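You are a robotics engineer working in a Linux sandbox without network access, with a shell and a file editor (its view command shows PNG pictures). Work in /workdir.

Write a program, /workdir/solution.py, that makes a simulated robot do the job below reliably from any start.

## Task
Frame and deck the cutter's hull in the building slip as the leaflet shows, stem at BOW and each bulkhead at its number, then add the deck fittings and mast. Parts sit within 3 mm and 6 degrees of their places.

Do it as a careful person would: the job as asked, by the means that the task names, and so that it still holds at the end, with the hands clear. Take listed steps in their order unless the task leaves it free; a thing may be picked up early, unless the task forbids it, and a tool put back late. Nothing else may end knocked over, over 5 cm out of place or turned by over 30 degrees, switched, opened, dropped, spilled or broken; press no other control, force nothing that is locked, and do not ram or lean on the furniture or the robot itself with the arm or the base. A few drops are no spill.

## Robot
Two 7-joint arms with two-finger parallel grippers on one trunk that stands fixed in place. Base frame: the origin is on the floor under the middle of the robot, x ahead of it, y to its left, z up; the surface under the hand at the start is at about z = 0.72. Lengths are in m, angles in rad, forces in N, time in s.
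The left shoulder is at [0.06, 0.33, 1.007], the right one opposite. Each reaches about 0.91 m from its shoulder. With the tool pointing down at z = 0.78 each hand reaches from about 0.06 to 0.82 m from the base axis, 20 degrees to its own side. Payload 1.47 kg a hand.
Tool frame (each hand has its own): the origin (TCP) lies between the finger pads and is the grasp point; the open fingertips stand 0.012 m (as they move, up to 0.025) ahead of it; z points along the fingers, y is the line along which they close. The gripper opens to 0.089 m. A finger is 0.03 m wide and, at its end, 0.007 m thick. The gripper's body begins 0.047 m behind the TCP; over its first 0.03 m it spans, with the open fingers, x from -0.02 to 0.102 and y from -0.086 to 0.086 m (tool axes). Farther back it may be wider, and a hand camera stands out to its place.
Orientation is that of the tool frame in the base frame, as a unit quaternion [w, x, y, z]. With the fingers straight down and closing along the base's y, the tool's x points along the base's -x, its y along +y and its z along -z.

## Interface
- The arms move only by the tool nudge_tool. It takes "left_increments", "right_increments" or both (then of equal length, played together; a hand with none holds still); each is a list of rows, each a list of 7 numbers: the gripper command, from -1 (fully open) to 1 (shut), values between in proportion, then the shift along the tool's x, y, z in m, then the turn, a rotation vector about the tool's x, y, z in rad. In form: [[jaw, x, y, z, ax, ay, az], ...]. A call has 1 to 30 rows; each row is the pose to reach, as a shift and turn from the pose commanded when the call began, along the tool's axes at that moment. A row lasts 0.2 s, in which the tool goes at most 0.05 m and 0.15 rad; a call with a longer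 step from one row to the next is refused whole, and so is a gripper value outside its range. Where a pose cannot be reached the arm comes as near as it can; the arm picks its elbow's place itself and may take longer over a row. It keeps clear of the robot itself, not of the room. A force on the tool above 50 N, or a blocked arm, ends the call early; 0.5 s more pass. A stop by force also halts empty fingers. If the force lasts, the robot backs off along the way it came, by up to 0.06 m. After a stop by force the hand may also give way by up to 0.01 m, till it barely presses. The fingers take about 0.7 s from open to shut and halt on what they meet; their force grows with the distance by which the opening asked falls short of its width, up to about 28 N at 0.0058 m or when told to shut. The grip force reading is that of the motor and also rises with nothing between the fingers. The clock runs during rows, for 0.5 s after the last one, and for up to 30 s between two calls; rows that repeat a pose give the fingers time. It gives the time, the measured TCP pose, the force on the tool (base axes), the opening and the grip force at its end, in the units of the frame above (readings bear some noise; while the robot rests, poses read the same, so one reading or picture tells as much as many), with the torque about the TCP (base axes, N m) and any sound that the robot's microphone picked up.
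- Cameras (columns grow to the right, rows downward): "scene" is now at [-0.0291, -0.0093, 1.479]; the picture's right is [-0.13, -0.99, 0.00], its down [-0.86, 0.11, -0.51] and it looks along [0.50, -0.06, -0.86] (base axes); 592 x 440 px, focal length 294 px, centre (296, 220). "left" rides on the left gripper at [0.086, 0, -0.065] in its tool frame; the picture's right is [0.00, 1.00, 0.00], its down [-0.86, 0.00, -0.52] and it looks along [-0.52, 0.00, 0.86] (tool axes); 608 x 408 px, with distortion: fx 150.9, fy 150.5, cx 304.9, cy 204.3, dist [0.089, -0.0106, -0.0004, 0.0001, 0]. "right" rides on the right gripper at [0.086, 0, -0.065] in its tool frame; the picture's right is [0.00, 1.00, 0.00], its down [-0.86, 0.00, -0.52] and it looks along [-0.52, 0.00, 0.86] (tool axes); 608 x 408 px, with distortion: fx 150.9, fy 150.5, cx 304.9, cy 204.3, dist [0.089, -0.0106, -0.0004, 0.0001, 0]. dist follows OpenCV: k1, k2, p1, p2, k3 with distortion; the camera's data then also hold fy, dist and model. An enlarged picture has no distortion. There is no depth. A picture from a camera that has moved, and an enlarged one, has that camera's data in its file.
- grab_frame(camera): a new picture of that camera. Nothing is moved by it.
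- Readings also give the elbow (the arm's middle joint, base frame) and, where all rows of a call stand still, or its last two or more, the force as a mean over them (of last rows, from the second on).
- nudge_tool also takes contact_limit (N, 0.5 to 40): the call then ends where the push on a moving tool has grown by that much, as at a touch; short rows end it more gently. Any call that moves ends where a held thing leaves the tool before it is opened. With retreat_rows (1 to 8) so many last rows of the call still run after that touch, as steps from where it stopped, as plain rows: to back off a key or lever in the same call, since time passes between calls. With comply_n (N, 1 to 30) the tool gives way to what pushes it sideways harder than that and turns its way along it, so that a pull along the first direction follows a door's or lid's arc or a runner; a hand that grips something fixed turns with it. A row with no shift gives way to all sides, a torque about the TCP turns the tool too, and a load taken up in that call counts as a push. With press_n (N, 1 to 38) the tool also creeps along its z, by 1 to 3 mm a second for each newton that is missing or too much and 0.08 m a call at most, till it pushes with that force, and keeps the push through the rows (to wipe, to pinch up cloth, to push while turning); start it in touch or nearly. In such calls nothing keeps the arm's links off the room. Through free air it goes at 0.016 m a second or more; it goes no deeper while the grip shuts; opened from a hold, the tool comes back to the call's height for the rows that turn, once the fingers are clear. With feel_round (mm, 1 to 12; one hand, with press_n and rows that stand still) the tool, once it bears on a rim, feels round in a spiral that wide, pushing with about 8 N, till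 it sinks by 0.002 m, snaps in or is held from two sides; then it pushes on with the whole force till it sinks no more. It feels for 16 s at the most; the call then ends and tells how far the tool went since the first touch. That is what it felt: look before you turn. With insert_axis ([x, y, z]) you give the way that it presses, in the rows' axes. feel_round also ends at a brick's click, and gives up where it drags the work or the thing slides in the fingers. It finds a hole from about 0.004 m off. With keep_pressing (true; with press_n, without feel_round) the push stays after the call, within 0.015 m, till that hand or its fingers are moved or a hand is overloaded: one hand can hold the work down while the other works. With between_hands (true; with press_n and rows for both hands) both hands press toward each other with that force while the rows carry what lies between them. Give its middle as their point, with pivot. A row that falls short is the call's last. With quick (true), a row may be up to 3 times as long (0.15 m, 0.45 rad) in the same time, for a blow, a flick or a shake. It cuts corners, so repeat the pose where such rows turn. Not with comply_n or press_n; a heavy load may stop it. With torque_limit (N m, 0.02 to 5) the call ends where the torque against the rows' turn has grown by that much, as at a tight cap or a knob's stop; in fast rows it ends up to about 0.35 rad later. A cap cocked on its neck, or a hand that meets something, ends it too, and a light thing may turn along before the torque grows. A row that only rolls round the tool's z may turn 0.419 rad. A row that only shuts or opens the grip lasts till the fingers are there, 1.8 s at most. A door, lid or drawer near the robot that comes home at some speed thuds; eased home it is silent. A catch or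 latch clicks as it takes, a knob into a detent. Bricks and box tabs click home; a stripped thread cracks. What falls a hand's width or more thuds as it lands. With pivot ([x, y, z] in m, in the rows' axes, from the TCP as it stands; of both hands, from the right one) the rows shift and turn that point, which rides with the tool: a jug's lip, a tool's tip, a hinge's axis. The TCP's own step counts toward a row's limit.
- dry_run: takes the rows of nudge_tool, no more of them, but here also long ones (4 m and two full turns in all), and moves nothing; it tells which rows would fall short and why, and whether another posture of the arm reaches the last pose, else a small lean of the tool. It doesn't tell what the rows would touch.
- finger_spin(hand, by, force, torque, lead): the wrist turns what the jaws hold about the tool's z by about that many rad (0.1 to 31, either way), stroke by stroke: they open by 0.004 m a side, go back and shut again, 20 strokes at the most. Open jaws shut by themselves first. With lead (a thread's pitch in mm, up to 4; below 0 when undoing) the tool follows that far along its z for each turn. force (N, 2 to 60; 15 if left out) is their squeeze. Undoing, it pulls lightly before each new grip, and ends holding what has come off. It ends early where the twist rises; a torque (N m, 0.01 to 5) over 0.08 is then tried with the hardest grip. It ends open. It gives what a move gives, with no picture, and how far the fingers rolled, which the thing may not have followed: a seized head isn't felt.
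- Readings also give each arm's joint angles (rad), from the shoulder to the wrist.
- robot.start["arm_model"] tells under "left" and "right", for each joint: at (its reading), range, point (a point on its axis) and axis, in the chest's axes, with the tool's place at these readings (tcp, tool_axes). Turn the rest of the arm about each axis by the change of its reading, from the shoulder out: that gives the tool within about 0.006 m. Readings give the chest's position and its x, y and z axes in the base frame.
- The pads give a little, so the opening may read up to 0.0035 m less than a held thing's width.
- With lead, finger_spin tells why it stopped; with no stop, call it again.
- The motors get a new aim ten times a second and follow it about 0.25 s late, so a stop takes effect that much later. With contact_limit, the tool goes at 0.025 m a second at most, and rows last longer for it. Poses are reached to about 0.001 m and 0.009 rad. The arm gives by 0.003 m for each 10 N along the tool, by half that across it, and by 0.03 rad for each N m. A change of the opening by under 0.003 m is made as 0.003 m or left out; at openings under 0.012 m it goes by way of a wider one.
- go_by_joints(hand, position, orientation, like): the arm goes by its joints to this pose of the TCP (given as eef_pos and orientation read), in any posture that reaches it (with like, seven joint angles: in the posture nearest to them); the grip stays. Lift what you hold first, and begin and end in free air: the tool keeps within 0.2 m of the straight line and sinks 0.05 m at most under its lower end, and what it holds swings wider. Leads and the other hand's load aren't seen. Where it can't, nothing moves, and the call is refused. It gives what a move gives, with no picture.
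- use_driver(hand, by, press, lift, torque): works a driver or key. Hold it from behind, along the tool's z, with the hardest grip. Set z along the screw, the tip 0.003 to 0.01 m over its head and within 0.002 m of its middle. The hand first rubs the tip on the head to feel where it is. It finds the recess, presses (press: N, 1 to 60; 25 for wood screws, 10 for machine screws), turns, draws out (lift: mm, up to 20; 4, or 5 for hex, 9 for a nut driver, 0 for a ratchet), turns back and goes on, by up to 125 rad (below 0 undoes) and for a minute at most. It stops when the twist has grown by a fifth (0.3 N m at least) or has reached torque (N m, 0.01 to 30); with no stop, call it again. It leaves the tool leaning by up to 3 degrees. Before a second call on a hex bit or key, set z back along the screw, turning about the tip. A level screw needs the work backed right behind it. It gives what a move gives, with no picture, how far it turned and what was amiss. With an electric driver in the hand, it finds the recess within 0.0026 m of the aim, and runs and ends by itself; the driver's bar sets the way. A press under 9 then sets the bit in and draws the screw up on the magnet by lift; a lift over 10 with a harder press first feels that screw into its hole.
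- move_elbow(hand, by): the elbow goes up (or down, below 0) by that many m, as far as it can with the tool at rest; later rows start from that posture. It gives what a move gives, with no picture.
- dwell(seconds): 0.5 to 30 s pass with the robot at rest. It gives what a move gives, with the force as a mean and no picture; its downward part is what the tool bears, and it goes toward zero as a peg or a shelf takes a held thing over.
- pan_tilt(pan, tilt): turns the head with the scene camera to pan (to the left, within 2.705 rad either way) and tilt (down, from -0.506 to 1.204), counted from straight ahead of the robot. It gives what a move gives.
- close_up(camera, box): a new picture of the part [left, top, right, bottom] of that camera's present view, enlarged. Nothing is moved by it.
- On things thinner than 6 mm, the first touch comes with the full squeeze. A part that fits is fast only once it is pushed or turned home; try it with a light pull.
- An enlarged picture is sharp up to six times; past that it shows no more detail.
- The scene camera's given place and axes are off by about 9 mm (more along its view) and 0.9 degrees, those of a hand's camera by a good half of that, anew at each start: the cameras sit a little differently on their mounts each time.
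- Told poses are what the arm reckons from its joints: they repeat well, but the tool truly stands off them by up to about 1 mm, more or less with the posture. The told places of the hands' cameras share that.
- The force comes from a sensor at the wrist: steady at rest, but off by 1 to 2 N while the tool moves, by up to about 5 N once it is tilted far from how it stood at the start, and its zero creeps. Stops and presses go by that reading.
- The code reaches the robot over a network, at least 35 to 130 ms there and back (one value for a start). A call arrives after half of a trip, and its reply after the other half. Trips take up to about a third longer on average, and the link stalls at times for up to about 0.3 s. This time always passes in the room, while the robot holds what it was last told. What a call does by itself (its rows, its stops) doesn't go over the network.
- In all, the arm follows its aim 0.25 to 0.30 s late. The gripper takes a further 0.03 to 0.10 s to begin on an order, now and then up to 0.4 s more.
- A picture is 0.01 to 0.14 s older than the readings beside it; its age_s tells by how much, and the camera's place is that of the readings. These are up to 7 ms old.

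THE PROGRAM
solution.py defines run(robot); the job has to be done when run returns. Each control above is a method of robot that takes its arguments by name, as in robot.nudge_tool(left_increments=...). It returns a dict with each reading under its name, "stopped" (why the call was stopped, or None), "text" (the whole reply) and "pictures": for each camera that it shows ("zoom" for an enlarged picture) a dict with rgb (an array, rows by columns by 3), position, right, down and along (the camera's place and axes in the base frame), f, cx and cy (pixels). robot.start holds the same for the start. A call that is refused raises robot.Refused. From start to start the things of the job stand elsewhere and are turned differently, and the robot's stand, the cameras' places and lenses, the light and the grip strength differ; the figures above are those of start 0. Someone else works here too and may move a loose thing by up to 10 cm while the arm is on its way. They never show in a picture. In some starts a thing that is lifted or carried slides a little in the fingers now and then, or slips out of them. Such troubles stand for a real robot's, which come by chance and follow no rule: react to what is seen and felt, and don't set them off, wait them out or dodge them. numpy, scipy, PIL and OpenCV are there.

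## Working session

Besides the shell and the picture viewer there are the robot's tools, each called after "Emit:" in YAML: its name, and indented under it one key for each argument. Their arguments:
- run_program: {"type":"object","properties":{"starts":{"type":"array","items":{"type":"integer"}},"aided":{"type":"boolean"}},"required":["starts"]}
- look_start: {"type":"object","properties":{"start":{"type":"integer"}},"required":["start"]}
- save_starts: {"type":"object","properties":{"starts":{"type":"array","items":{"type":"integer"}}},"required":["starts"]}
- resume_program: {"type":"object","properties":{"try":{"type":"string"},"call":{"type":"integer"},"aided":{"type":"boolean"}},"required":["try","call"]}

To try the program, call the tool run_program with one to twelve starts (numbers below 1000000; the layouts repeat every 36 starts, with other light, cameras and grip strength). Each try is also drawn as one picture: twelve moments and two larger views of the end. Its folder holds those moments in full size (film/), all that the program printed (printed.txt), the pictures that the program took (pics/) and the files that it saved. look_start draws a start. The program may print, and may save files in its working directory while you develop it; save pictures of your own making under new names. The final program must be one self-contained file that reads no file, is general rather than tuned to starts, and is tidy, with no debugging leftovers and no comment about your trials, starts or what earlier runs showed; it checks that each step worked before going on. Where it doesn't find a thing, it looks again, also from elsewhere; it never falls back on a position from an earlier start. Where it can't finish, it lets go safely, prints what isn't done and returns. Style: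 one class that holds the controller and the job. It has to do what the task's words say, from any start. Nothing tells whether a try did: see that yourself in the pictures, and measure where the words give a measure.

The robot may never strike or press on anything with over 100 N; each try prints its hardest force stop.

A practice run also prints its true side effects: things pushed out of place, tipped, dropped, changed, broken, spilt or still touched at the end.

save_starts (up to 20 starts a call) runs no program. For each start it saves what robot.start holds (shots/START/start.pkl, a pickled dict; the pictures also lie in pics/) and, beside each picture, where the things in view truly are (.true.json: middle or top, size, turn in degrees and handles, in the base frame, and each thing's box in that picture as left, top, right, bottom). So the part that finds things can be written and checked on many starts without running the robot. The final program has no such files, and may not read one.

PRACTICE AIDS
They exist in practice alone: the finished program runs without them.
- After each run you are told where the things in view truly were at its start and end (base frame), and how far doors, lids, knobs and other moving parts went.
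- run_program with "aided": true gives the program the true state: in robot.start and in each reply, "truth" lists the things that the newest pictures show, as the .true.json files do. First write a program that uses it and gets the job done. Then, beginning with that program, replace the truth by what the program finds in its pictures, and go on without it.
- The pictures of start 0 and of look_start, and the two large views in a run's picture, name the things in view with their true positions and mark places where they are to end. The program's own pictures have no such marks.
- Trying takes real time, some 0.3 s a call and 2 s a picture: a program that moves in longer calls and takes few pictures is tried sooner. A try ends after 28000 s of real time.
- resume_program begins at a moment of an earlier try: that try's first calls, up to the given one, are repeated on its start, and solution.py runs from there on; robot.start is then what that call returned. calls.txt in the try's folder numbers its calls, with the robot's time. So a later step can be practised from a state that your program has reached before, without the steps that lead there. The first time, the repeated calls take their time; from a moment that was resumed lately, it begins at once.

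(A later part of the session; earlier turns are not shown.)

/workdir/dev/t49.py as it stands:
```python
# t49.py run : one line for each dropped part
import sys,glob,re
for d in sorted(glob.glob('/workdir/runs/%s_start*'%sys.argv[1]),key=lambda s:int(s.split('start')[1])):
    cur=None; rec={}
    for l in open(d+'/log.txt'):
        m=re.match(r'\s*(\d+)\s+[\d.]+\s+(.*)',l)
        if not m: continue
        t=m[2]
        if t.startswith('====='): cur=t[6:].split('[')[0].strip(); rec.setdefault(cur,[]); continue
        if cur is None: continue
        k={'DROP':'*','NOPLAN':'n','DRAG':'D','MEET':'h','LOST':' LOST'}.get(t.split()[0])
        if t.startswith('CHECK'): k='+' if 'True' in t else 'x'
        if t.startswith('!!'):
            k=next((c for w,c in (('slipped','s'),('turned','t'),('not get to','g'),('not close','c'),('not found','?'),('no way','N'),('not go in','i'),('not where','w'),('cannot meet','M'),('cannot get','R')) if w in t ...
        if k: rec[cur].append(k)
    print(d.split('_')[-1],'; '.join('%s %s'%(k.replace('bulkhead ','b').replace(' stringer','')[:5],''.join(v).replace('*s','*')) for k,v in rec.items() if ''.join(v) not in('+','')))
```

Emit:
run_program:
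  starts: [53,54,55,56,57,58,60,61,63,64,66,67]
  aided: false

```text
start 53: the program ran to its end; ended at 1736 s after 1035 calls; force stops 0; side effects: none; picture: runs/028_start53/film.png
truly, at the start (base frame, m): false keel middle [0.548, -0.055, 0.77], turned -90.0 degrees; bulkhead middle [0.388, 0.295, 0.756], turned 0.0 degrees; bulkhead middle [0.524, 0.295, 0.756], turned 0.0 degrees; bulkhead middle [0.286, 0.295, 0.756], turned 0.0 degrees; bulkhead middle [0.456, 0.295, 0.756], turned 0.0 degrees; bulkhead middle [0.558, 0.295, 0.756], turned 0.0 degrees; bulkhead middle [0.354, 0.295, 0.756], turned 0.0 degrees; bulkhead middle [0.49, 0.295, 0.756], turned 0.0 degrees; bulkhead middle [0.32, 0.295, 0.756], turned 0.0 degrees; bulkhead middle [0.422, 0.295, 0.756], turned 0.0 degrees; transom middle [0.515, 0.193, 0.756], turned -90.0 degrees; deck stringer middle [0.358, 0.018, 0.742], turned -90.0 degrees; deck stringer middle [0.32, 0.018, 0.742], turned -90.0 degrees; aft deck middle [0.307, -0.253, 0.743], turned -90.0 degrees; fore deck middle [0.462, -0.412, 0.743], turned 0.0 degrees; skylight middle [0.247, 0.22, 0.74], turned 70.0 degrees
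truly, at the end (base frame, m): false keel middle [0.45, -0.055, 0.786], turned -90.0 degrees; bulkhead middle [0.45, -0.202, 0.788], turned -90.0 degrees; bulkhead middle [0.45, -0.164, 0.788], turned -90.0 degrees; bulkhead middle [0.45, -0.126, 0.788], turned -90.0 degrees; bulkhead middle [0.45, -0.088, 0.788], turned -90.0 degrees; bulkhead middle [0.45, -0.05, 0.788], turned -90.0 degrees; bulkhead middle [0.45, -0.012, 0.788], turned -90.0 degrees; bulkhead middle [0.45, 0.026, 0.788], turned -90.0 degrees; bulkhead middle [0.45, 0.064, 0.788], turned -90.0 degrees; bulkhead middle [0.45, 0.102, 0.788], turned -90.0 degrees; transom middle [0.45, 0.128, 0.788], turned -89.0 degrees; deck stringer middle [0.43, -0.049, 0.81], turned -90.0 degrees; deck stringer middle [0.47, -0.05, 0.81], turned -90.0 degrees; aft deck middle [0.45, 0.06, 0.817], turned -90.0 degrees; fore deck middle [0.45, -0.124, 0.817], turned -90.0 degrees; skylight middle [0.45, 0.078, 0.826], turned 90.0 degrees
The hull is framed, decked and fitted out.
done 20 calls 1035 time 1736.5 cpu 303

start 54: the program ran to its end; ended at 1876 s after 1093 calls; force stops 0; side effects: none; picture: runs/028_start54/film.png
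truly, at the start (base frame, m): false keel middle [0.548, -0.155, 0.77], turned -90.0 degrees; bulkhead middle [0.388, 0.195, 0.756], turned 0.0 degrees; bulkhead middle [0.524, 0.195, 0.756], turned 0.0 degrees; bulkhead middle [0.286, 0.195, 0.756], turned 0.0 degrees; bulkhead middle [0.456, 0.195, 0.756], turned 0.0 degrees; bulkhead middle [0.558, 0.195, 0.756], turned 0.0 degrees; bulkhead middle [0.354, 0.195, 0.756], turned 0.0 degrees; bulkhead middle [0.49, 0.195, 0.756], turned 0.0 degrees; bulkhead middle [0.32, 0.195, 0.756], turned 0.0 degrees; bulkhead middle [0.422, 0.195, 0.756], turned 0.0 degrees; transom middle [0.515, 0.093, 0.756], turned -90.0 degrees; deck stringer middle [0.358, -0.082, 0.742], turned -90.0 degrees; deck stringer middle [0.32, -0.082, 0.742], turned -90.0 degrees; aft deck middle [0.307, -0.353, 0.743], turned -90.0 degrees; fore deck middle [0.462, -0.512, 0.743], turned 0.0 degrees; skylight middle [0.265, 0.108, 0.74], turned 117.0 degrees
truly, at the end (base frame, m): false keel middle [0.45, -0.155, 0.786], turned -90.0 degrees; bulkhead middle [0.45, -0.302, 0.788], turned -90.0 degrees; bulkhead middle [0.45, -0.264, 0.788], turned -90.0 degrees; bulkhead middle [0.45, -0.188, 0.788], turned -90.0 degrees; bulkhead middle [0.45, -0.15, 0.788], turned -91.0 degrees; bulkhead middle [0.45, -0.074, 0.788], turned -91.0 degrees; transom middle [0.45, 0.027, 0.788], turned -91.0 degrees; deck stringer middle [0.43, -0.15, 0.81], turned -90.0 degrees; deck stringer middle [0.47, -0.15, 0.81], turned -90.0 degrees; aft deck middle [0.45, -0.041, 0.817], turned -90.0 degrees; fore deck middle [0.45, -0.224, 0.817], turned -90.0 degrees; skylight middle [0.45, -0.022, 0.826], turned 90.0 degrees; companion hatch middle [0.45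, -0.071, 0.828], turned 90.0 degrees; hatch grating middle [0.45, -0.156, 0.823], turned -90.0 degrees; windlass middle [0.45, -0.274, 0.829], turned 90.0 degrees; lower mast middle [0.45, -0.208, 0.865], turned -74.0 degrees
The hull is framed, decked and fitted out.
done 20 calls 1093 time 1876.0 cpu 352

start 55: the program ran to its end; ended at 1831 s after 1045 calls; force stops 0; side effects: none; picture: runs/028_start55/film.png
truly, at the start (base frame, m): false keel middle [0.548, -0.155, 0.77], turned -90.0 degrees; bulkhead middle [0.388, 0.195, 0.756], turned 0.0 degrees; bulkhead middle [0.524, 0.195, 0.756], turned 0.0 degrees; bulkhead middle [0.286, 0.195, 0.756], turned 0.0 degrees; bulkhead middle [0.456, 0.195, 0.756], turned 0.0 degrees; bulkhead middle [0.558, 0.195, 0.756], turned 0.0 degrees; bulkhead middle [0.354, 0.195, 0.756], turned 0.0 degrees; bulkhead middle [0.49, 0.195, 0.756], turned 0.0 degrees; bulkhead middle [0.32, 0.195, 0.756], turned 0.0 degrees; bulkhead middle [0.422, 0.195, 0.756], turned 0.0 degrees; transom middle [0.515, 0.093, 0.756], turned -90.0 degrees; deck stringer middle [0.358, -0.082, 0.742], turned -90.0 degrees; deck stringer middle [0.32, -0.082, 0.742], turned -90.0 degrees; aft deck middle [0.307, -0.353, 0.743], turned -90.0 degrees; fore deck middle [0.462, -0.512, 0.743], turned 0.0 degrees; skylight middle [0.267, -0.235, 0.74], turned 153.0 degrees
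truly, at the end (base frame, m): false keel middle [0.45, -0.155, 0.786], turned -90.0 degrees; bulkhead middle [0.45, -0.302, 0.788], turned -90.0 degrees; bulkhead middle [0.45, -0.264, 0.788], turned -90.0 degrees; bulkhead middle [0.45, -0.226, 0.788], turned -90.0 degrees; bulkhead middle [0.45, -0.188, 0.788], turned -90.0 degrees; bulkhead middle [0.45, -0.15, 0.788], turned -90.0 degrees; bulkhead middle [0.45, -0.112, 0.788], turned -90.0 degrees; bulkhead middle [0.45, -0.074, 0.788], turned -90.0 degrees; bulkhead middle [0.45, -0.036, 0.788], turned -90.0 degrees; bulkhead middle [0.45, 0.002, 0.788], turned -90.0 degrees; transom middle [0.45, 0.028, 0.788], turned -90.0 degrees; deck stringer middle [0.43, -0.15, 0.81], turned -90.0 degrees; deck stringer middle [0.47, -0.15, 0.81], turned -90.0 degrees; aft deck middle [0.45, -0.04, 0.817], turned -90.0 degrees; fore deck middle [0.45, -0.224, 0.817], turned -90.0 degrees; skylight middle [0.45, -0.022, 0.826], turned -90.0 degrees
The hull is framed, decked and fitted out.
done 20 calls 1045 time 1831.2 cpu 298

start 56: the program ran to its end; ended at 2097 s after 1180 calls; force stops 0; side effects: none; picture: runs/028_start56/film.png
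truly, at the start (base frame, m): false keel middle [0.548, -0.205, 0.77], turned -90.0 degrees; bulkhead middle [0.388, 0.145, 0.756], turned 0.0 degrees; bulkhead middle [0.524, 0.145, 0.756], turned 0.0 degrees; bulkhead middle [0.286, 0.145, 0.756], turned 0.0 degrees; bulkhead middle [0.456, 0.145, 0.756], turned 0.0 degrees; bulkhead middle [0.558, 0.145, 0.756], turned 0.0 degrees; bulkhead middle [0.354, 0.145, 0.756], turned 0.0 degrees; bulkhead middle [0.49, 0.145, 0.756], turned 0.0 degrees; bulkhead middle [0.32, 0.145, 0.756], turned 0.0 degrees; bulkhead middle [0.422, 0.145, 0.756], turned 0.0 degrees; transom middle [0.515, 0.043, 0.756], turned -90.0 degrees; deck stringer middle [0.358, -0.132, 0.742], turned -90.0 degrees; deck stringer middle [0.32, -0.132, 0.742], turned -90.0 degrees; aft deck middle [0.307, -0.403, 0.743], turned -90.0 degrees; fore deck middle [0.462, -0.562, 0.743], turned 0.0 degrees; skylight middle [0.247, -0.02, 0.74], turned -46.0 degrees
truly, at the end (base frame, m): false keel middle [0.45, -0.205, 0.786], turned -90.0 degrees; bulkhead middle [0.45, -0.351, 0.788], turned -90.0 degrees; bulkhead middle [0.45, -0.313, 0.788], turned -90.0 degrees; bulkhead middle [0.45, -0.276, 0.788], turned -90.0 degrees; bulkhead middle [0.45, -0.238, 0.788], turned -90.0 degrees; bulkhead middle [0.45, -0.199, 0.788], turned -90.0 degrees; bulkhead middle [0.45, -0.162, 0.788], turned -90.0 degrees; bulkhead middle [0.45, -0.123, 0.788], turned -90.0 degrees; bulkhead middle [0.45, -0.086, 0.788], turned -90.0 degrees; bulkhead middle [0.45, -0.048, 0.788], turned -90.0 degrees; transom middle [0.45, -0.022, 0.788], turned -91.0 degrees; deck stringer middle [0.43, -0.199, 0.81], turned -90.0 degrees; deck stringer middle [0.47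, -0.199, 0.81], turned -90.0 degrees; aft deck middle [0.45, -0.09, 0.817], turned -90.0 degrees; fore deck middle [0.45, -0.274, 0.817], turned -90.0 degrees; skylight middle [0.45, -0.071, 0.826], turned -90.0 degrees
Setback: the bulkhead 5 slipped from the fingers. Setback: the grating is not where it was. The hull is framed, decked and fitted out.
done 20 calls 1180 time 2096.6 cpu 366

start 57: the program ran to its end; ended at 1948 s after 1100 calls; force stops 0; side effects: none; picture: runs/028_start57/film.png
truly, at the start (base frame, m): false keel middle [0.548, -0.055, 0.77], turned -90.0 degrees; bulkhead middle [0.388, 0.295, 0.756], turned 0.0 degrees; bulkhead middle [0.524, 0.295, 0.756], turned 0.0 degrees; bulkhead middle [0.286, 0.295, 0.756], turned 0.0 degrees; bulkhead middle [0.456, 0.295, 0.756], turned 0.0 degrees; bulkhead middle [0.558, 0.295, 0.756], turned 0.0 degrees; bulkhead middle [0.354, 0.295, 0.756], turned 0.0 degrees; bulkhead middle [0.49, 0.295, 0.756], turned 0.0 degrees; bulkhead middle [0.32, 0.295, 0.756], turned 0.0 degrees; bulkhead middle [0.422, 0.295, 0.756], turned 0.0 degrees; transom middle [0.515, 0.193, 0.756], turned -90.0 degrees; deck stringer middle [0.358, 0.018, 0.742], turned -90.0 degrees; deck stringer middle [0.32, 0.018, 0.742], turned -90.0 degrees; aft deck middle [0.307, -0.253, 0.743], turned -90.0 degrees; fore deck middle [0.462, -0.412, 0.743], turned 0.0 degrees; skylight middle [0.225, 0.285, 0.735], turned 12.0 degrees
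truly, at the end (base frame, m): false keel middle [0.45, -0.055, 0.786], turned -90.0 degrees; bulkhead middle [0.45, -0.202, 0.788], turned -90.0 degrees; bulkhead middle [0.45, -0.164, 0.788], turned -90.0 degrees; bulkhead middle [0.45, -0.088, 0.788], turned -90.0 degrees; bulkhead middle [0.45, -0.05, 0.788], turned -90.0 degrees; bulkhead middle [0.45, -0.012, 0.788], turned -90.0 degrees; bulkhead middle [0.45, 0.026, 0.788], turned 90.0 degrees; bulkhead middle [0.45, 0.102, 0.788], turned -90.0 degrees; transom middle [0.45, 0.128, 0.788], turned -90.0 degrees; deck stringer middle [0.43, -0.05, 0.81], turned -90.0 degrees; aft deck middle [0.45, 0.06, 0.817], turned -90.0 degrees; fore deck middle [0.45, -0.124, 0.817], turned -90.0 degrees; skylight middle [0.45, 0.078, 0.826], turned 90.0 degrees; companion hatch middle [0.45, 0.03, 0.828], turned 90.0 degrees; hatch grating middle [0.45, -0.056, 0.823], turned 90.0 degrees; windlass middle [0.45, -0.174, 0.829], turned 90.0 degrees
Setback: the bulkhead 7 slipped from the fingers. The hull is framed, decked and fitted out.
done 20 calls 1100 time 1948.0 cpu 323

start 58: the program ran to its end; ended at 1858 s after 1144 calls; force stops 0; side effects: none; picture: runs/028_start58/film.png
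truly, at the start (base frame, m): false keel middle [0.648, -0.155, 0.77], turned -90.0 degrees; bulkhead middle [0.488, 0.195, 0.756], turned 0.0 degrees; bulkhead middle [0.624, 0.195, 0.756], turned 0.0 degrees; bulkhead middle [0.386, 0.195, 0.756], turned 0.0 degrees; bulkhead middle [0.556, 0.195, 0.756], turned 0.0 degrees; bulkhead middle [0.658, 0.195, 0.756], turned 0.0 degrees; bulkhead middle [0.454, 0.195, 0.756], turned 0.0 degrees; bulkhead middle [0.59, 0.195, 0.756], turned 0.0 degrees; bulkhead middle [0.42, 0.195, 0.756], turned 0.0 degrees; bulkhead middle [0.522, 0.195, 0.756], turned 0.0 degrees; transom middle [0.615, 0.093, 0.756], turned -90.0 degrees; deck stringer middle [0.458, -0.082, 0.742], turned -90.0 degrees; deck stringer middle [0.42, -0.082, 0.742], turned -90.0 degrees; aft deck middle [0.407, -0.353, 0.743], turned -90.0 degrees; fore deck middle [0.562, -0.512, 0.743], turned 0.0 degrees; skylight middle [0.508, 0.115, 0.74], turned 44.0 degrees
truly, at the end (base frame, m): false keel middle [0.55, -0.155, 0.786], turned -90.0 degrees; bulkhead middle [0.55, -0.302, 0.788], turned -90.0 degrees; bulkhead middle [0.55, -0.264, 0.788], turned -90.0 degrees; bulkhead middle [0.55, -0.226, 0.788], turned -90.0 degrees; bulkhead middle [0.55, -0.188, 0.788], turned -90.0 degrees; bulkhead middle [0.55, -0.15, 0.788], turned -90.0 degrees; bulkhead middle [0.55, -0.112, 0.788], turned -90.0 degrees; bulkhead middle [0.55, -0.074, 0.788], turned -90.0 degrees; bulkhead middle [0.55, -0.036, 0.788], turned -90.0 degrees; bulkhead middle [0.55, 0.002, 0.788], turned -90.0 degrees; transom middle [0.55, 0.028, 0.788], turned -89.0 degrees; deck stringer middle [0.53, -0.15, 0.81], turned -90.0 degrees; deck stringer middle [0.57, -0.149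, 0.81], turned -90.0 degrees; aft deck middle [0.55, -0.04, 0.817], turned -90.0 degrees; fore deck middle [0.55, -0.224, 0.817], turned -90.0 degrees; skylight middle [0.55, -0.022, 0.826], turned 90.0 degrees
The hull is framed, decked and fitted out.
done 20 calls 1144 time 1858.4 cpu 306

start 60: the program ran to its end; ended at 1871 s after 1066 calls; force stops 0; side effects: none; picture: runs/028_start60/film.png
truly, at the start (base frame, m): false keel middle [0.548, -0.155, 0.77], turned -90.0 degrees; bulkhead middle [0.388, 0.195, 0.756], turned 0.0 degrees; bulkhead middle [0.524, 0.195, 0.756], turned 0.0 degrees; bulkhead middle [0.286, 0.195, 0.756], turned 0.0 degrees; bulkhead middle [0.456, 0.195, 0.756], turned 0.0 degrees; bulkhead middle [0.558, 0.195, 0.756], turned 0.0 degrees; bulkhead middle [0.354, 0.195, 0.756], turned 0.0 degrees; bulkhead middle [0.49, 0.195, 0.756], turned 0.0 degrees; bulkhead middle [0.32, 0.195, 0.756], turned 0.0 degrees; bulkhead middle [0.422, 0.195, 0.756], turned 0.0 degrees; transom middle [0.515, 0.093, 0.756], turned -90.0 degrees; deck stringer middle [0.358, -0.082, 0.742], turned -90.0 degrees; deck stringer middle [0.32, -0.082, 0.742], turned -90.0 degrees; aft deck middle [0.307, -0.353, 0.743], turned -90.0 degrees; fore deck middle [0.462, -0.512, 0.743], turned 0.0 degrees; skylight middle [0.244, 0.066, 0.74], turned 77.0 degrees
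truly, at the end (base frame, m): false keel middle [0.45, -0.155, 0.786], turned -90.0 degrees; bulkhead middle [0.45, -0.302, 0.788], turned -90.0 degrees; bulkhead middle [0.45, -0.264, 0.788], turned -90.0 degrees; bulkhead middle [0.45, -0.226, 0.788], turned -90.0 degrees; bulkhead middle [0.45, -0.188, 0.788], turned -90.0 degrees; bulkhead middle [0.45, -0.15, 0.788], turned -90.0 degrees; bulkhead middle [0.45, -0.112, 0.788], turned -90.0 degrees; bulkhead middle [0.45, -0.074, 0.788], turned -90.0 degrees; bulkhead middle [0.45, -0.036, 0.788], turned -90.0 degrees; bulkhead middle [0.45, 0.002, 0.788], turned -90.0 degrees; transom middle [0.45, 0.028, 0.788], turned -91.0 degrees; deck stringer middle [0.43, -0.149, 0.81], turned -90.0 degrees; deck stringer middle [0.47, -0.149, 0.81], turned -90.0 degrees; aft deck middle [0.45, -0.04, 0.817], turned -90.0 degrees; fore deck middle [0.45, -0.224, 0.817], turned -90.0 degrees; skylight middle [0.45, -0.022, 0.826], turned 90.0 degrees
The hull is framed, decked and fitted out.
done 20 calls 1066 time 1871.2 cpu 301

start 61: the program ran to its end; ended at 1852 s after 1050 calls; force stops 0; side effects: none; picture: runs/028_start61/film.png
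truly, at the start (base frame, m): false keel middle [0.548, -0.105, 0.77], turned -90.0 degrees; bulkhead middle [0.388, 0.245, 0.756], turned 0.0 degrees; bulkhead middle [0.524, 0.245, 0.756], turned 0.0 degrees; bulkhead middle [0.286, 0.245, 0.756], turned 0.0 degrees; bulkhead middle [0.456, 0.245, 0.756], turned 0.0 degrees; bulkhead middle [0.558, 0.245, 0.756], turned 0.0 degrees; bulkhead middle [0.354, 0.245, 0.756], turned 0.0 degrees; bulkhead middle [0.49, 0.245, 0.756], turned 0.0 degrees; bulkhead middle [0.32, 0.245, 0.756], turned 0.0 degrees; bulkhead middle [0.422, 0.245, 0.756], turned 0.0 degrees; transom middle [0.515, 0.143, 0.756], turned -90.0 degrees; deck stringer middle [0.358, -0.032, 0.742], turned -90.0 degrees; deck stringer middle [0.32, -0.032, 0.742], turned -90.0 degrees; aft deck middle [0.307, -0.303, 0.743], turned -90.0 degrees; fore deck middle [0.462, -0.462, 0.743], turned 0.0 degrees; skylight middle [0.249, 0.238, 0.74], turned 124.0 degrees
truly, at the end (base frame, m): false keel middle [0.45, -0.105, 0.786], turned -90.0 degrees; bulkhead middle [0.45, -0.252, 0.788], turned -90.0 degrees; bulkhead middle [0.45, -0.214, 0.788], turned -90.0 degrees; bulkhead middle [0.45, -0.176, 0.788], turned -90.0 degrees; bulkhead middle [0.45, -0.138, 0.788], turned -90.0 degrees; bulkhead middle [0.45, -0.1, 0.788], turned -90.0 degrees; bulkhead middle [0.45, -0.062, 0.788], turned -91.0 degrees; bulkhead middle [0.45, -0.024, 0.788], turned -90.0 degrees; bulkhead middle [0.45, 0.014, 0.788], turned -90.0 degrees; bulkhead middle [0.45, 0.052, 0.788], turned -90.0 degrees; transom middle [0.45, 0.078, 0.788], turned -90.0 degrees; deck stringer middle [0.43, -0.1, 0.81], turned -90.0 degrees; deck stringer middle [0.47, -0.1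, 0.81], turned -90.0 degrees; aft deck middle [0.45, 0.009, 0.817], turned -90.0 degrees; fore deck middle [0.45, -0.175, 0.817], turned -90.0 degrees; skylight middle [0.45, 0.027, 0.826], turned 90.0 degrees
The hull is framed, decked and fitted out.
done 20 calls 1050 time 1852.1 cpu 301

start 63: the program ran to its end; ended at 2047 s after 1154 calls; force stops 0; side effects: none; picture: runs/028_start63/film.png
truly, at the start (base frame, m): false keel middle [0.598, -0.205, 0.77], turned -90.0 degrees; bulkhead middle [0.438, 0.145, 0.756], turned 0.0 degrees; bulkhead middle [0.574, 0.145, 0.756], turned 0.0 degrees; bulkhead middle [0.336, 0.145, 0.756], turned 0.0 degrees; bulkhead middle [0.506, 0.145, 0.756], turned 0.0 degrees; bulkhead middle [0.608, 0.145, 0.756], turned 0.0 degrees; bulkhead middle [0.404, 0.145, 0.756], turned 0.0 degrees; bulkhead middle [0.54, 0.145, 0.756], turned 0.0 degrees; bulkhead middle [0.37, 0.145, 0.756], turned 0.0 degrees; bulkhead middle [0.472, 0.145, 0.756], turned 0.0 degrees; transom middle [0.565, 0.043, 0.756], turned -90.0 degrees; deck stringer middle [0.408, -0.132, 0.742], turned -90.0 degrees; deck stringer middle [0.37, -0.132, 0.742], turned -90.0 degrees; aft deck middle [0.357, -0.403, 0.743], turned -90.0 degrees; fore deck middle [0.512, -0.562, 0.743], turned 0.0 degrees; skylight middle [0.313, -0.232, 0.74], turned -16.0 degrees
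truly, at the end (base frame, m): false keel middle [0.5, -0.205, 0.786], turned -90.0 degrees; bulkhead middle [0.5, -0.351, 0.788], turned -90.0 degrees; bulkhead middle [0.5, -0.314, 0.788], turned -90.0 degrees; bulkhead middle [0.5, -0.275, 0.788], turned -90.0 degrees; bulkhead middle [0.5, -0.238, 0.788], turned -90.0 degrees; bulkhead middle [0.5, -0.199, 0.788], turned -90.0 degrees; bulkhead middle [0.5, -0.162, 0.788], turned -90.0 degrees; bulkhead middle [0.5, -0.124, 0.788], turned -90.0 degrees; bulkhead middle [0.5, -0.086, 0.788], turned -90.0 degrees; bulkhead middle [0.5, -0.047, 0.788], turned -90.0 degrees; transom middle [0.5, -0.022, 0.788], turned -91.0 degrees; deck stringer middle [0.48, -0.2, 0.81], turned -90.0 degrees; deck stringer middle [0.52, -0.199, 0.81], turned -90.0 degrees; aft deck middle [0.5, -0.09, 0.817], turned -90.0 degrees; fore deck middle [0.5, -0.274, 0.817], turned -90.0 degrees; skylight middle [0.5, -0.072, 0.826], turned 90.0 degrees
Setback: the bulkhead 1 slipped from the fingers. The hull is framed, decked and fitted out.
done 20 calls 1154 time 2047.4 cpu 348

start 64: the program ran to its end; ended at 2148 s after 1292 calls; force stops 0; side effects: none; picture: runs/028_start64/film.png
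truly, at the start (base frame, m): false keel middle [0.648, -0.205, 0.77], turned -90.0 degrees; bulkhead middle [0.488, 0.145, 0.756], turned 0.0 degrees; bulkhead middle [0.624, 0.145, 0.756], turned 0.0 degrees; bulkhead middle [0.386, 0.145, 0.756], turned 0.0 degrees; bulkhead middle [0.556, 0.145, 0.756], turned 0.0 degrees; bulkhead middle [0.658, 0.145, 0.756], turned 0.0 degrees; bulkhead middle [0.454, 0.145, 0.756], turned 0.0 degrees; bulkhead middle [0.59, 0.145, 0.756], turned 0.0 degrees; bulkhead middle [0.42, 0.145, 0.756], turned 0.0 degrees; bulkhead middle [0.522, 0.145, 0.756], turned 0.0 degrees; transom middle [0.615, 0.043, 0.756], turned -90.0 degrees; deck stringer middle [0.458, -0.132, 0.742], turned -90.0 degrees; deck stringer middle [0.42, -0.132, 0.742], turned -90.0 degrees; aft deck middle [0.407, -0.403, 0.743], turned -90.0 degrees; fore deck middle [0.562, -0.562, 0.743], turned 0.0 degrees; skylight middle [0.351, -0.154, 0.74], turned 32.0 degrees
truly, at the end (base frame, m): false keel middle [0.55, -0.205, 0.786], turned -90.0 degrees; bulkhead middle [0.55, -0.352, 0.788], turned -90.0 degrees; bulkhead middle [0.55, -0.314, 0.788], turned -90.0 degrees; bulkhead middle [0.55, -0.276, 0.788], turned -90.0 degrees; bulkhead middle [0.55, -0.238, 0.788], turned -90.0 degrees; bulkhead middle [0.55, -0.2, 0.788], turned -90.0 degrees; bulkhead middle [0.55, -0.162, 0.788], turned -90.0 degrees; bulkhead middle [0.551, -0.124, 0.788], turned -90.0 degrees; bulkhead middle [0.551, -0.087, 0.788], turned -90.0 degrees; bulkhead middle [0.551, -0.048, 0.788], turned -90.0 degrees; transom middle [0.551, -0.023, 0.788], turned -90.0 degrees; deck stringer middle [0.53, -0.2, 0.81], turned -90.0 degrees; deck stringer middle [0.57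, -0.2, 0.81], turned -90.0 degrees; aft deck middle [0.551, -0.091, 0.817], turned -90.0 degrees; fore deck middle [0.55, -0.274, 0.817], turned -90.0 degrees; skylight middle [0.55, -0.073, 0.826], turned 90.0 degrees
Setback: the bulkhead 5 slipped from the fingers. The hull is framed, decked and fitted out.
done 20 calls 1292 time 2147.6 cpu 371

start 66: the program ran to its end; ended at 1907 s after 1079 calls; force stops 0; side effects: none; picture: runs/028_start66/film.png
truly, at the start (base frame, m): false keel middle [0.598, -0.205, 0.77], turned -90.0 degrees; bulkhead middle [0.438, 0.145, 0.756], turned 0.0 degrees; bulkhead middle [0.574, 0.145, 0.756], turned 0.0 degrees; bulkhead middle [0.336, 0.145, 0.756], turned 0.0 degrees; bulkhead middle [0.506, 0.145, 0.756], turned 0.0 degrees; bulkhead middle [0.608, 0.145, 0.756], turned 0.0 degrees; bulkhead middle [0.404, 0.145, 0.756], turned 0.0 degrees; bulkhead middle [0.54, 0.145, 0.756], turned 0.0 degrees; bulkhead middle [0.37, 0.145, 0.756], turned 0.0 degrees; bulkhead middle [0.472, 0.145, 0.756], turned 0.0 degrees; transom middle [0.565, 0.043, 0.756], turned -90.0 degrees; deck stringer middle [0.408, -0.132, 0.742], turned -90.0 degrees; deck stringer middle [0.37, -0.132, 0.742], turned -90.0 degrees; aft deck middle [0.357, -0.403, 0.743], turned -90.0 degrees; fore deck middle [0.512, -0.562, 0.743], turned 0.0 degrees; skylight middle [0.299, 0.038, 0.74], turned -41.0 degrees
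truly, at the end (base frame, m): false keel middle [0.5, -0.205, 0.786], turned -90.0 degrees; bulkhead middle [0.5, -0.352, 0.788], turned -90.0 degrees; bulkhead middle [0.5, -0.313, 0.788], turned -90.0 degrees; bulkhead middle [0.5, -0.275, 0.788], turned -90.0 degrees; bulkhead middle [0.5, -0.238, 0.788], turned -90.0 degrees; bulkhead middle [0.5, -0.2, 0.788], turned -90.0 degrees; bulkhead middle [0.5, -0.161, 0.788], turned -90.0 degrees; bulkhead middle [0.5, -0.123, 0.788], turned -90.0 degrees; bulkhead middle [0.5, -0.086, 0.788], turned -90.0 degrees; bulkhead middle [0.5, -0.048, 0.788], turned -90.0 degrees; transom middle [0.5, -0.022, 0.788], turned -90.0 degrees; deck stringer middle [0.48, -0.199, 0.81], turned -90.0 degrees; deck stringer middle [0.52, -0.199, 0.81], turned -90.0 degrees; aft deck middle [0.5, -0.09, 0.817], turned -90.0 degrees; fore deck middle [0.5, -0.273, 0.817], turned -90.0 degrees; skylight middle [0.5, -0.072, 0.826], turned -90.0 degrees
The hull is framed, decked and fitted out.
done 20 calls 1079 time 1907.4 cpu 300

start 67: the program ran to its end; ended at 1809 s after 1108 calls; force stops 0; side effects: none; picture: runs/028_start67/film.png
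truly, at the start (base frame, m): false keel middle [0.648, -0.205, 0.77], turned -90.0 degrees; bulkhead middle [0.488, 0.145, 0.756], turned 0.0 degrees; bulkhead middle [0.624, 0.145, 0.756], turned 0.0 degrees; bulkhead middle [0.386, 0.145, 0.756], turned 0.0 degrees; bulkhead middle [0.556, 0.145, 0.756], turned 0.0 degrees; bulkhead middle [0.658, 0.145, 0.756], turned 0.0 degrees; bulkhead middle [0.454, 0.145, 0.756], turned 0.0 degrees; bulkhead middle [0.59, 0.145, 0.756], turned 0.0 degrees; bulkhead middle [0.42, 0.145, 0.756], turned 0.0 degrees; bulkhead middle [0.522, 0.145, 0.756], turned 0.0 degrees; transom middle [0.615, 0.043, 0.756], turned -90.0 degrees; deck stringer middle [0.458, -0.132, 0.742], turned -90.0 degrees; deck stringer middle [0.42, -0.132, 0.742], turned -90.0 degrees; aft deck middle [0.407, -0.403, 0.743], turned -90.0 degrees; fore deck middle [0.562, -0.562, 0.743], turned 0.0 degrees; skylight middle [0.383, -0.021, 0.74], turned -164.0 degrees
truly, at the end (base frame, m): false keel middle [0.55, -0.205, 0.786], turned -90.0 degrees; bulkhead middle [0.55, -0.352, 0.788], turned -90.0 degrees; bulkhead middle [0.55, -0.314, 0.788], turned -90.0 degrees; bulkhead middle [0.55, -0.276, 0.788], turned -90.0 degrees; bulkhead middle [0.55, -0.238, 0.788], turned -90.0 degrees; bulkhead middle [0.55, -0.2, 0.788], turned -90.0 degrees; bulkhead middle [0.55, -0.162, 0.788], turned -90.0 degrees; bulkhead middle [0.55, -0.124, 0.788], turned -90.0 degrees; bulkhead middle [0.55, -0.086, 0.788], turned -90.0 degrees; bulkhead middle [0.55, -0.048, 0.788], turned -90.0 degrees; transom middle [0.55, -0.022, 0.788], turned -89.0 degrees; deck stringer middle [0.53, -0.199, 0.81], turned -90.0 degrees; deck stringer middle [0.57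, -0.201, 0.81], turned -90.0 degrees; aft deck middle [0.55, -0.09, 0.817], turned -90.0 degrees; fore deck middle [0.55, -0.274, 0.817], turned -90.0 degrees; skylight middle [0.55, -0.072, 0.826], turned -90.0 degrees
The hull is framed, decked and fitted out.
done 20 calls 1108 time 1808.9 cpu 295
```

```bash
cd /workdir; python3 dev/t49.py 028; grep -h -E "BOARD|REVIEW" runs/028_*/log.txt; ls runs/028_start53/film | head -20
```

```text
start53 true  !
start54 true  !
start55 true  !
start56 b5 s+; grati w+; true  !
start57 b7 sh+; true  !
start58 keel x+; true  !
start60 true  !
start61 true  !
start63 b1 s+; windl hh+; true  !
start64 keel x+; b5 s+; windl hh+; true  !
start66 true  !
start67 true  !
 399  772.6 BOARD [0.00 0.00 0.00 | 0.00 0.00 0.00] v81 cpu 2
 423  824.6 REVIEW unsure []
 961 1695.6 BOARD [0.00 0.00 0.00 | 0.00 0.00 0.00] v176 cpu 4
 981 1746.1 REVIEW unsure []
 452  864.7 BOARD [0.00 0.00 0.00 | 0.00 0.00 0.00] v97 cpu 3
 477  918.0 REVIEW unsure []
 207  452.8 BOARD [0.00 0.00 0.00 | 0.00 0.00 0.00] v47 cpu 2
 220  472.7 BOARD [0.00 0.00 0.00 | 0.00 0.00 0.00] v49 cpu 2
 243  526.0 REVIEW unsure []
 217  470.3 BOARD [0.00 0.00 0.00 | 0.00 0.00 0.00] v50 cpu 2
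 500  905.3 BOARD [0.00 0.00 0.00 | 0.00 0.00 0.00] v95 cpu 2
 524  956.2 REVIEW unsure ['transom']
 542 1004.8 REVIEW unsure []
00_0s.png
01_39s.png
02_80s.png
03_135s.png
04_301s.png
05_434s.png
06_601s.png
07_831s.png
08_1079s.png
09_1334s.png
10_1556s.png
11_1736s.png
```

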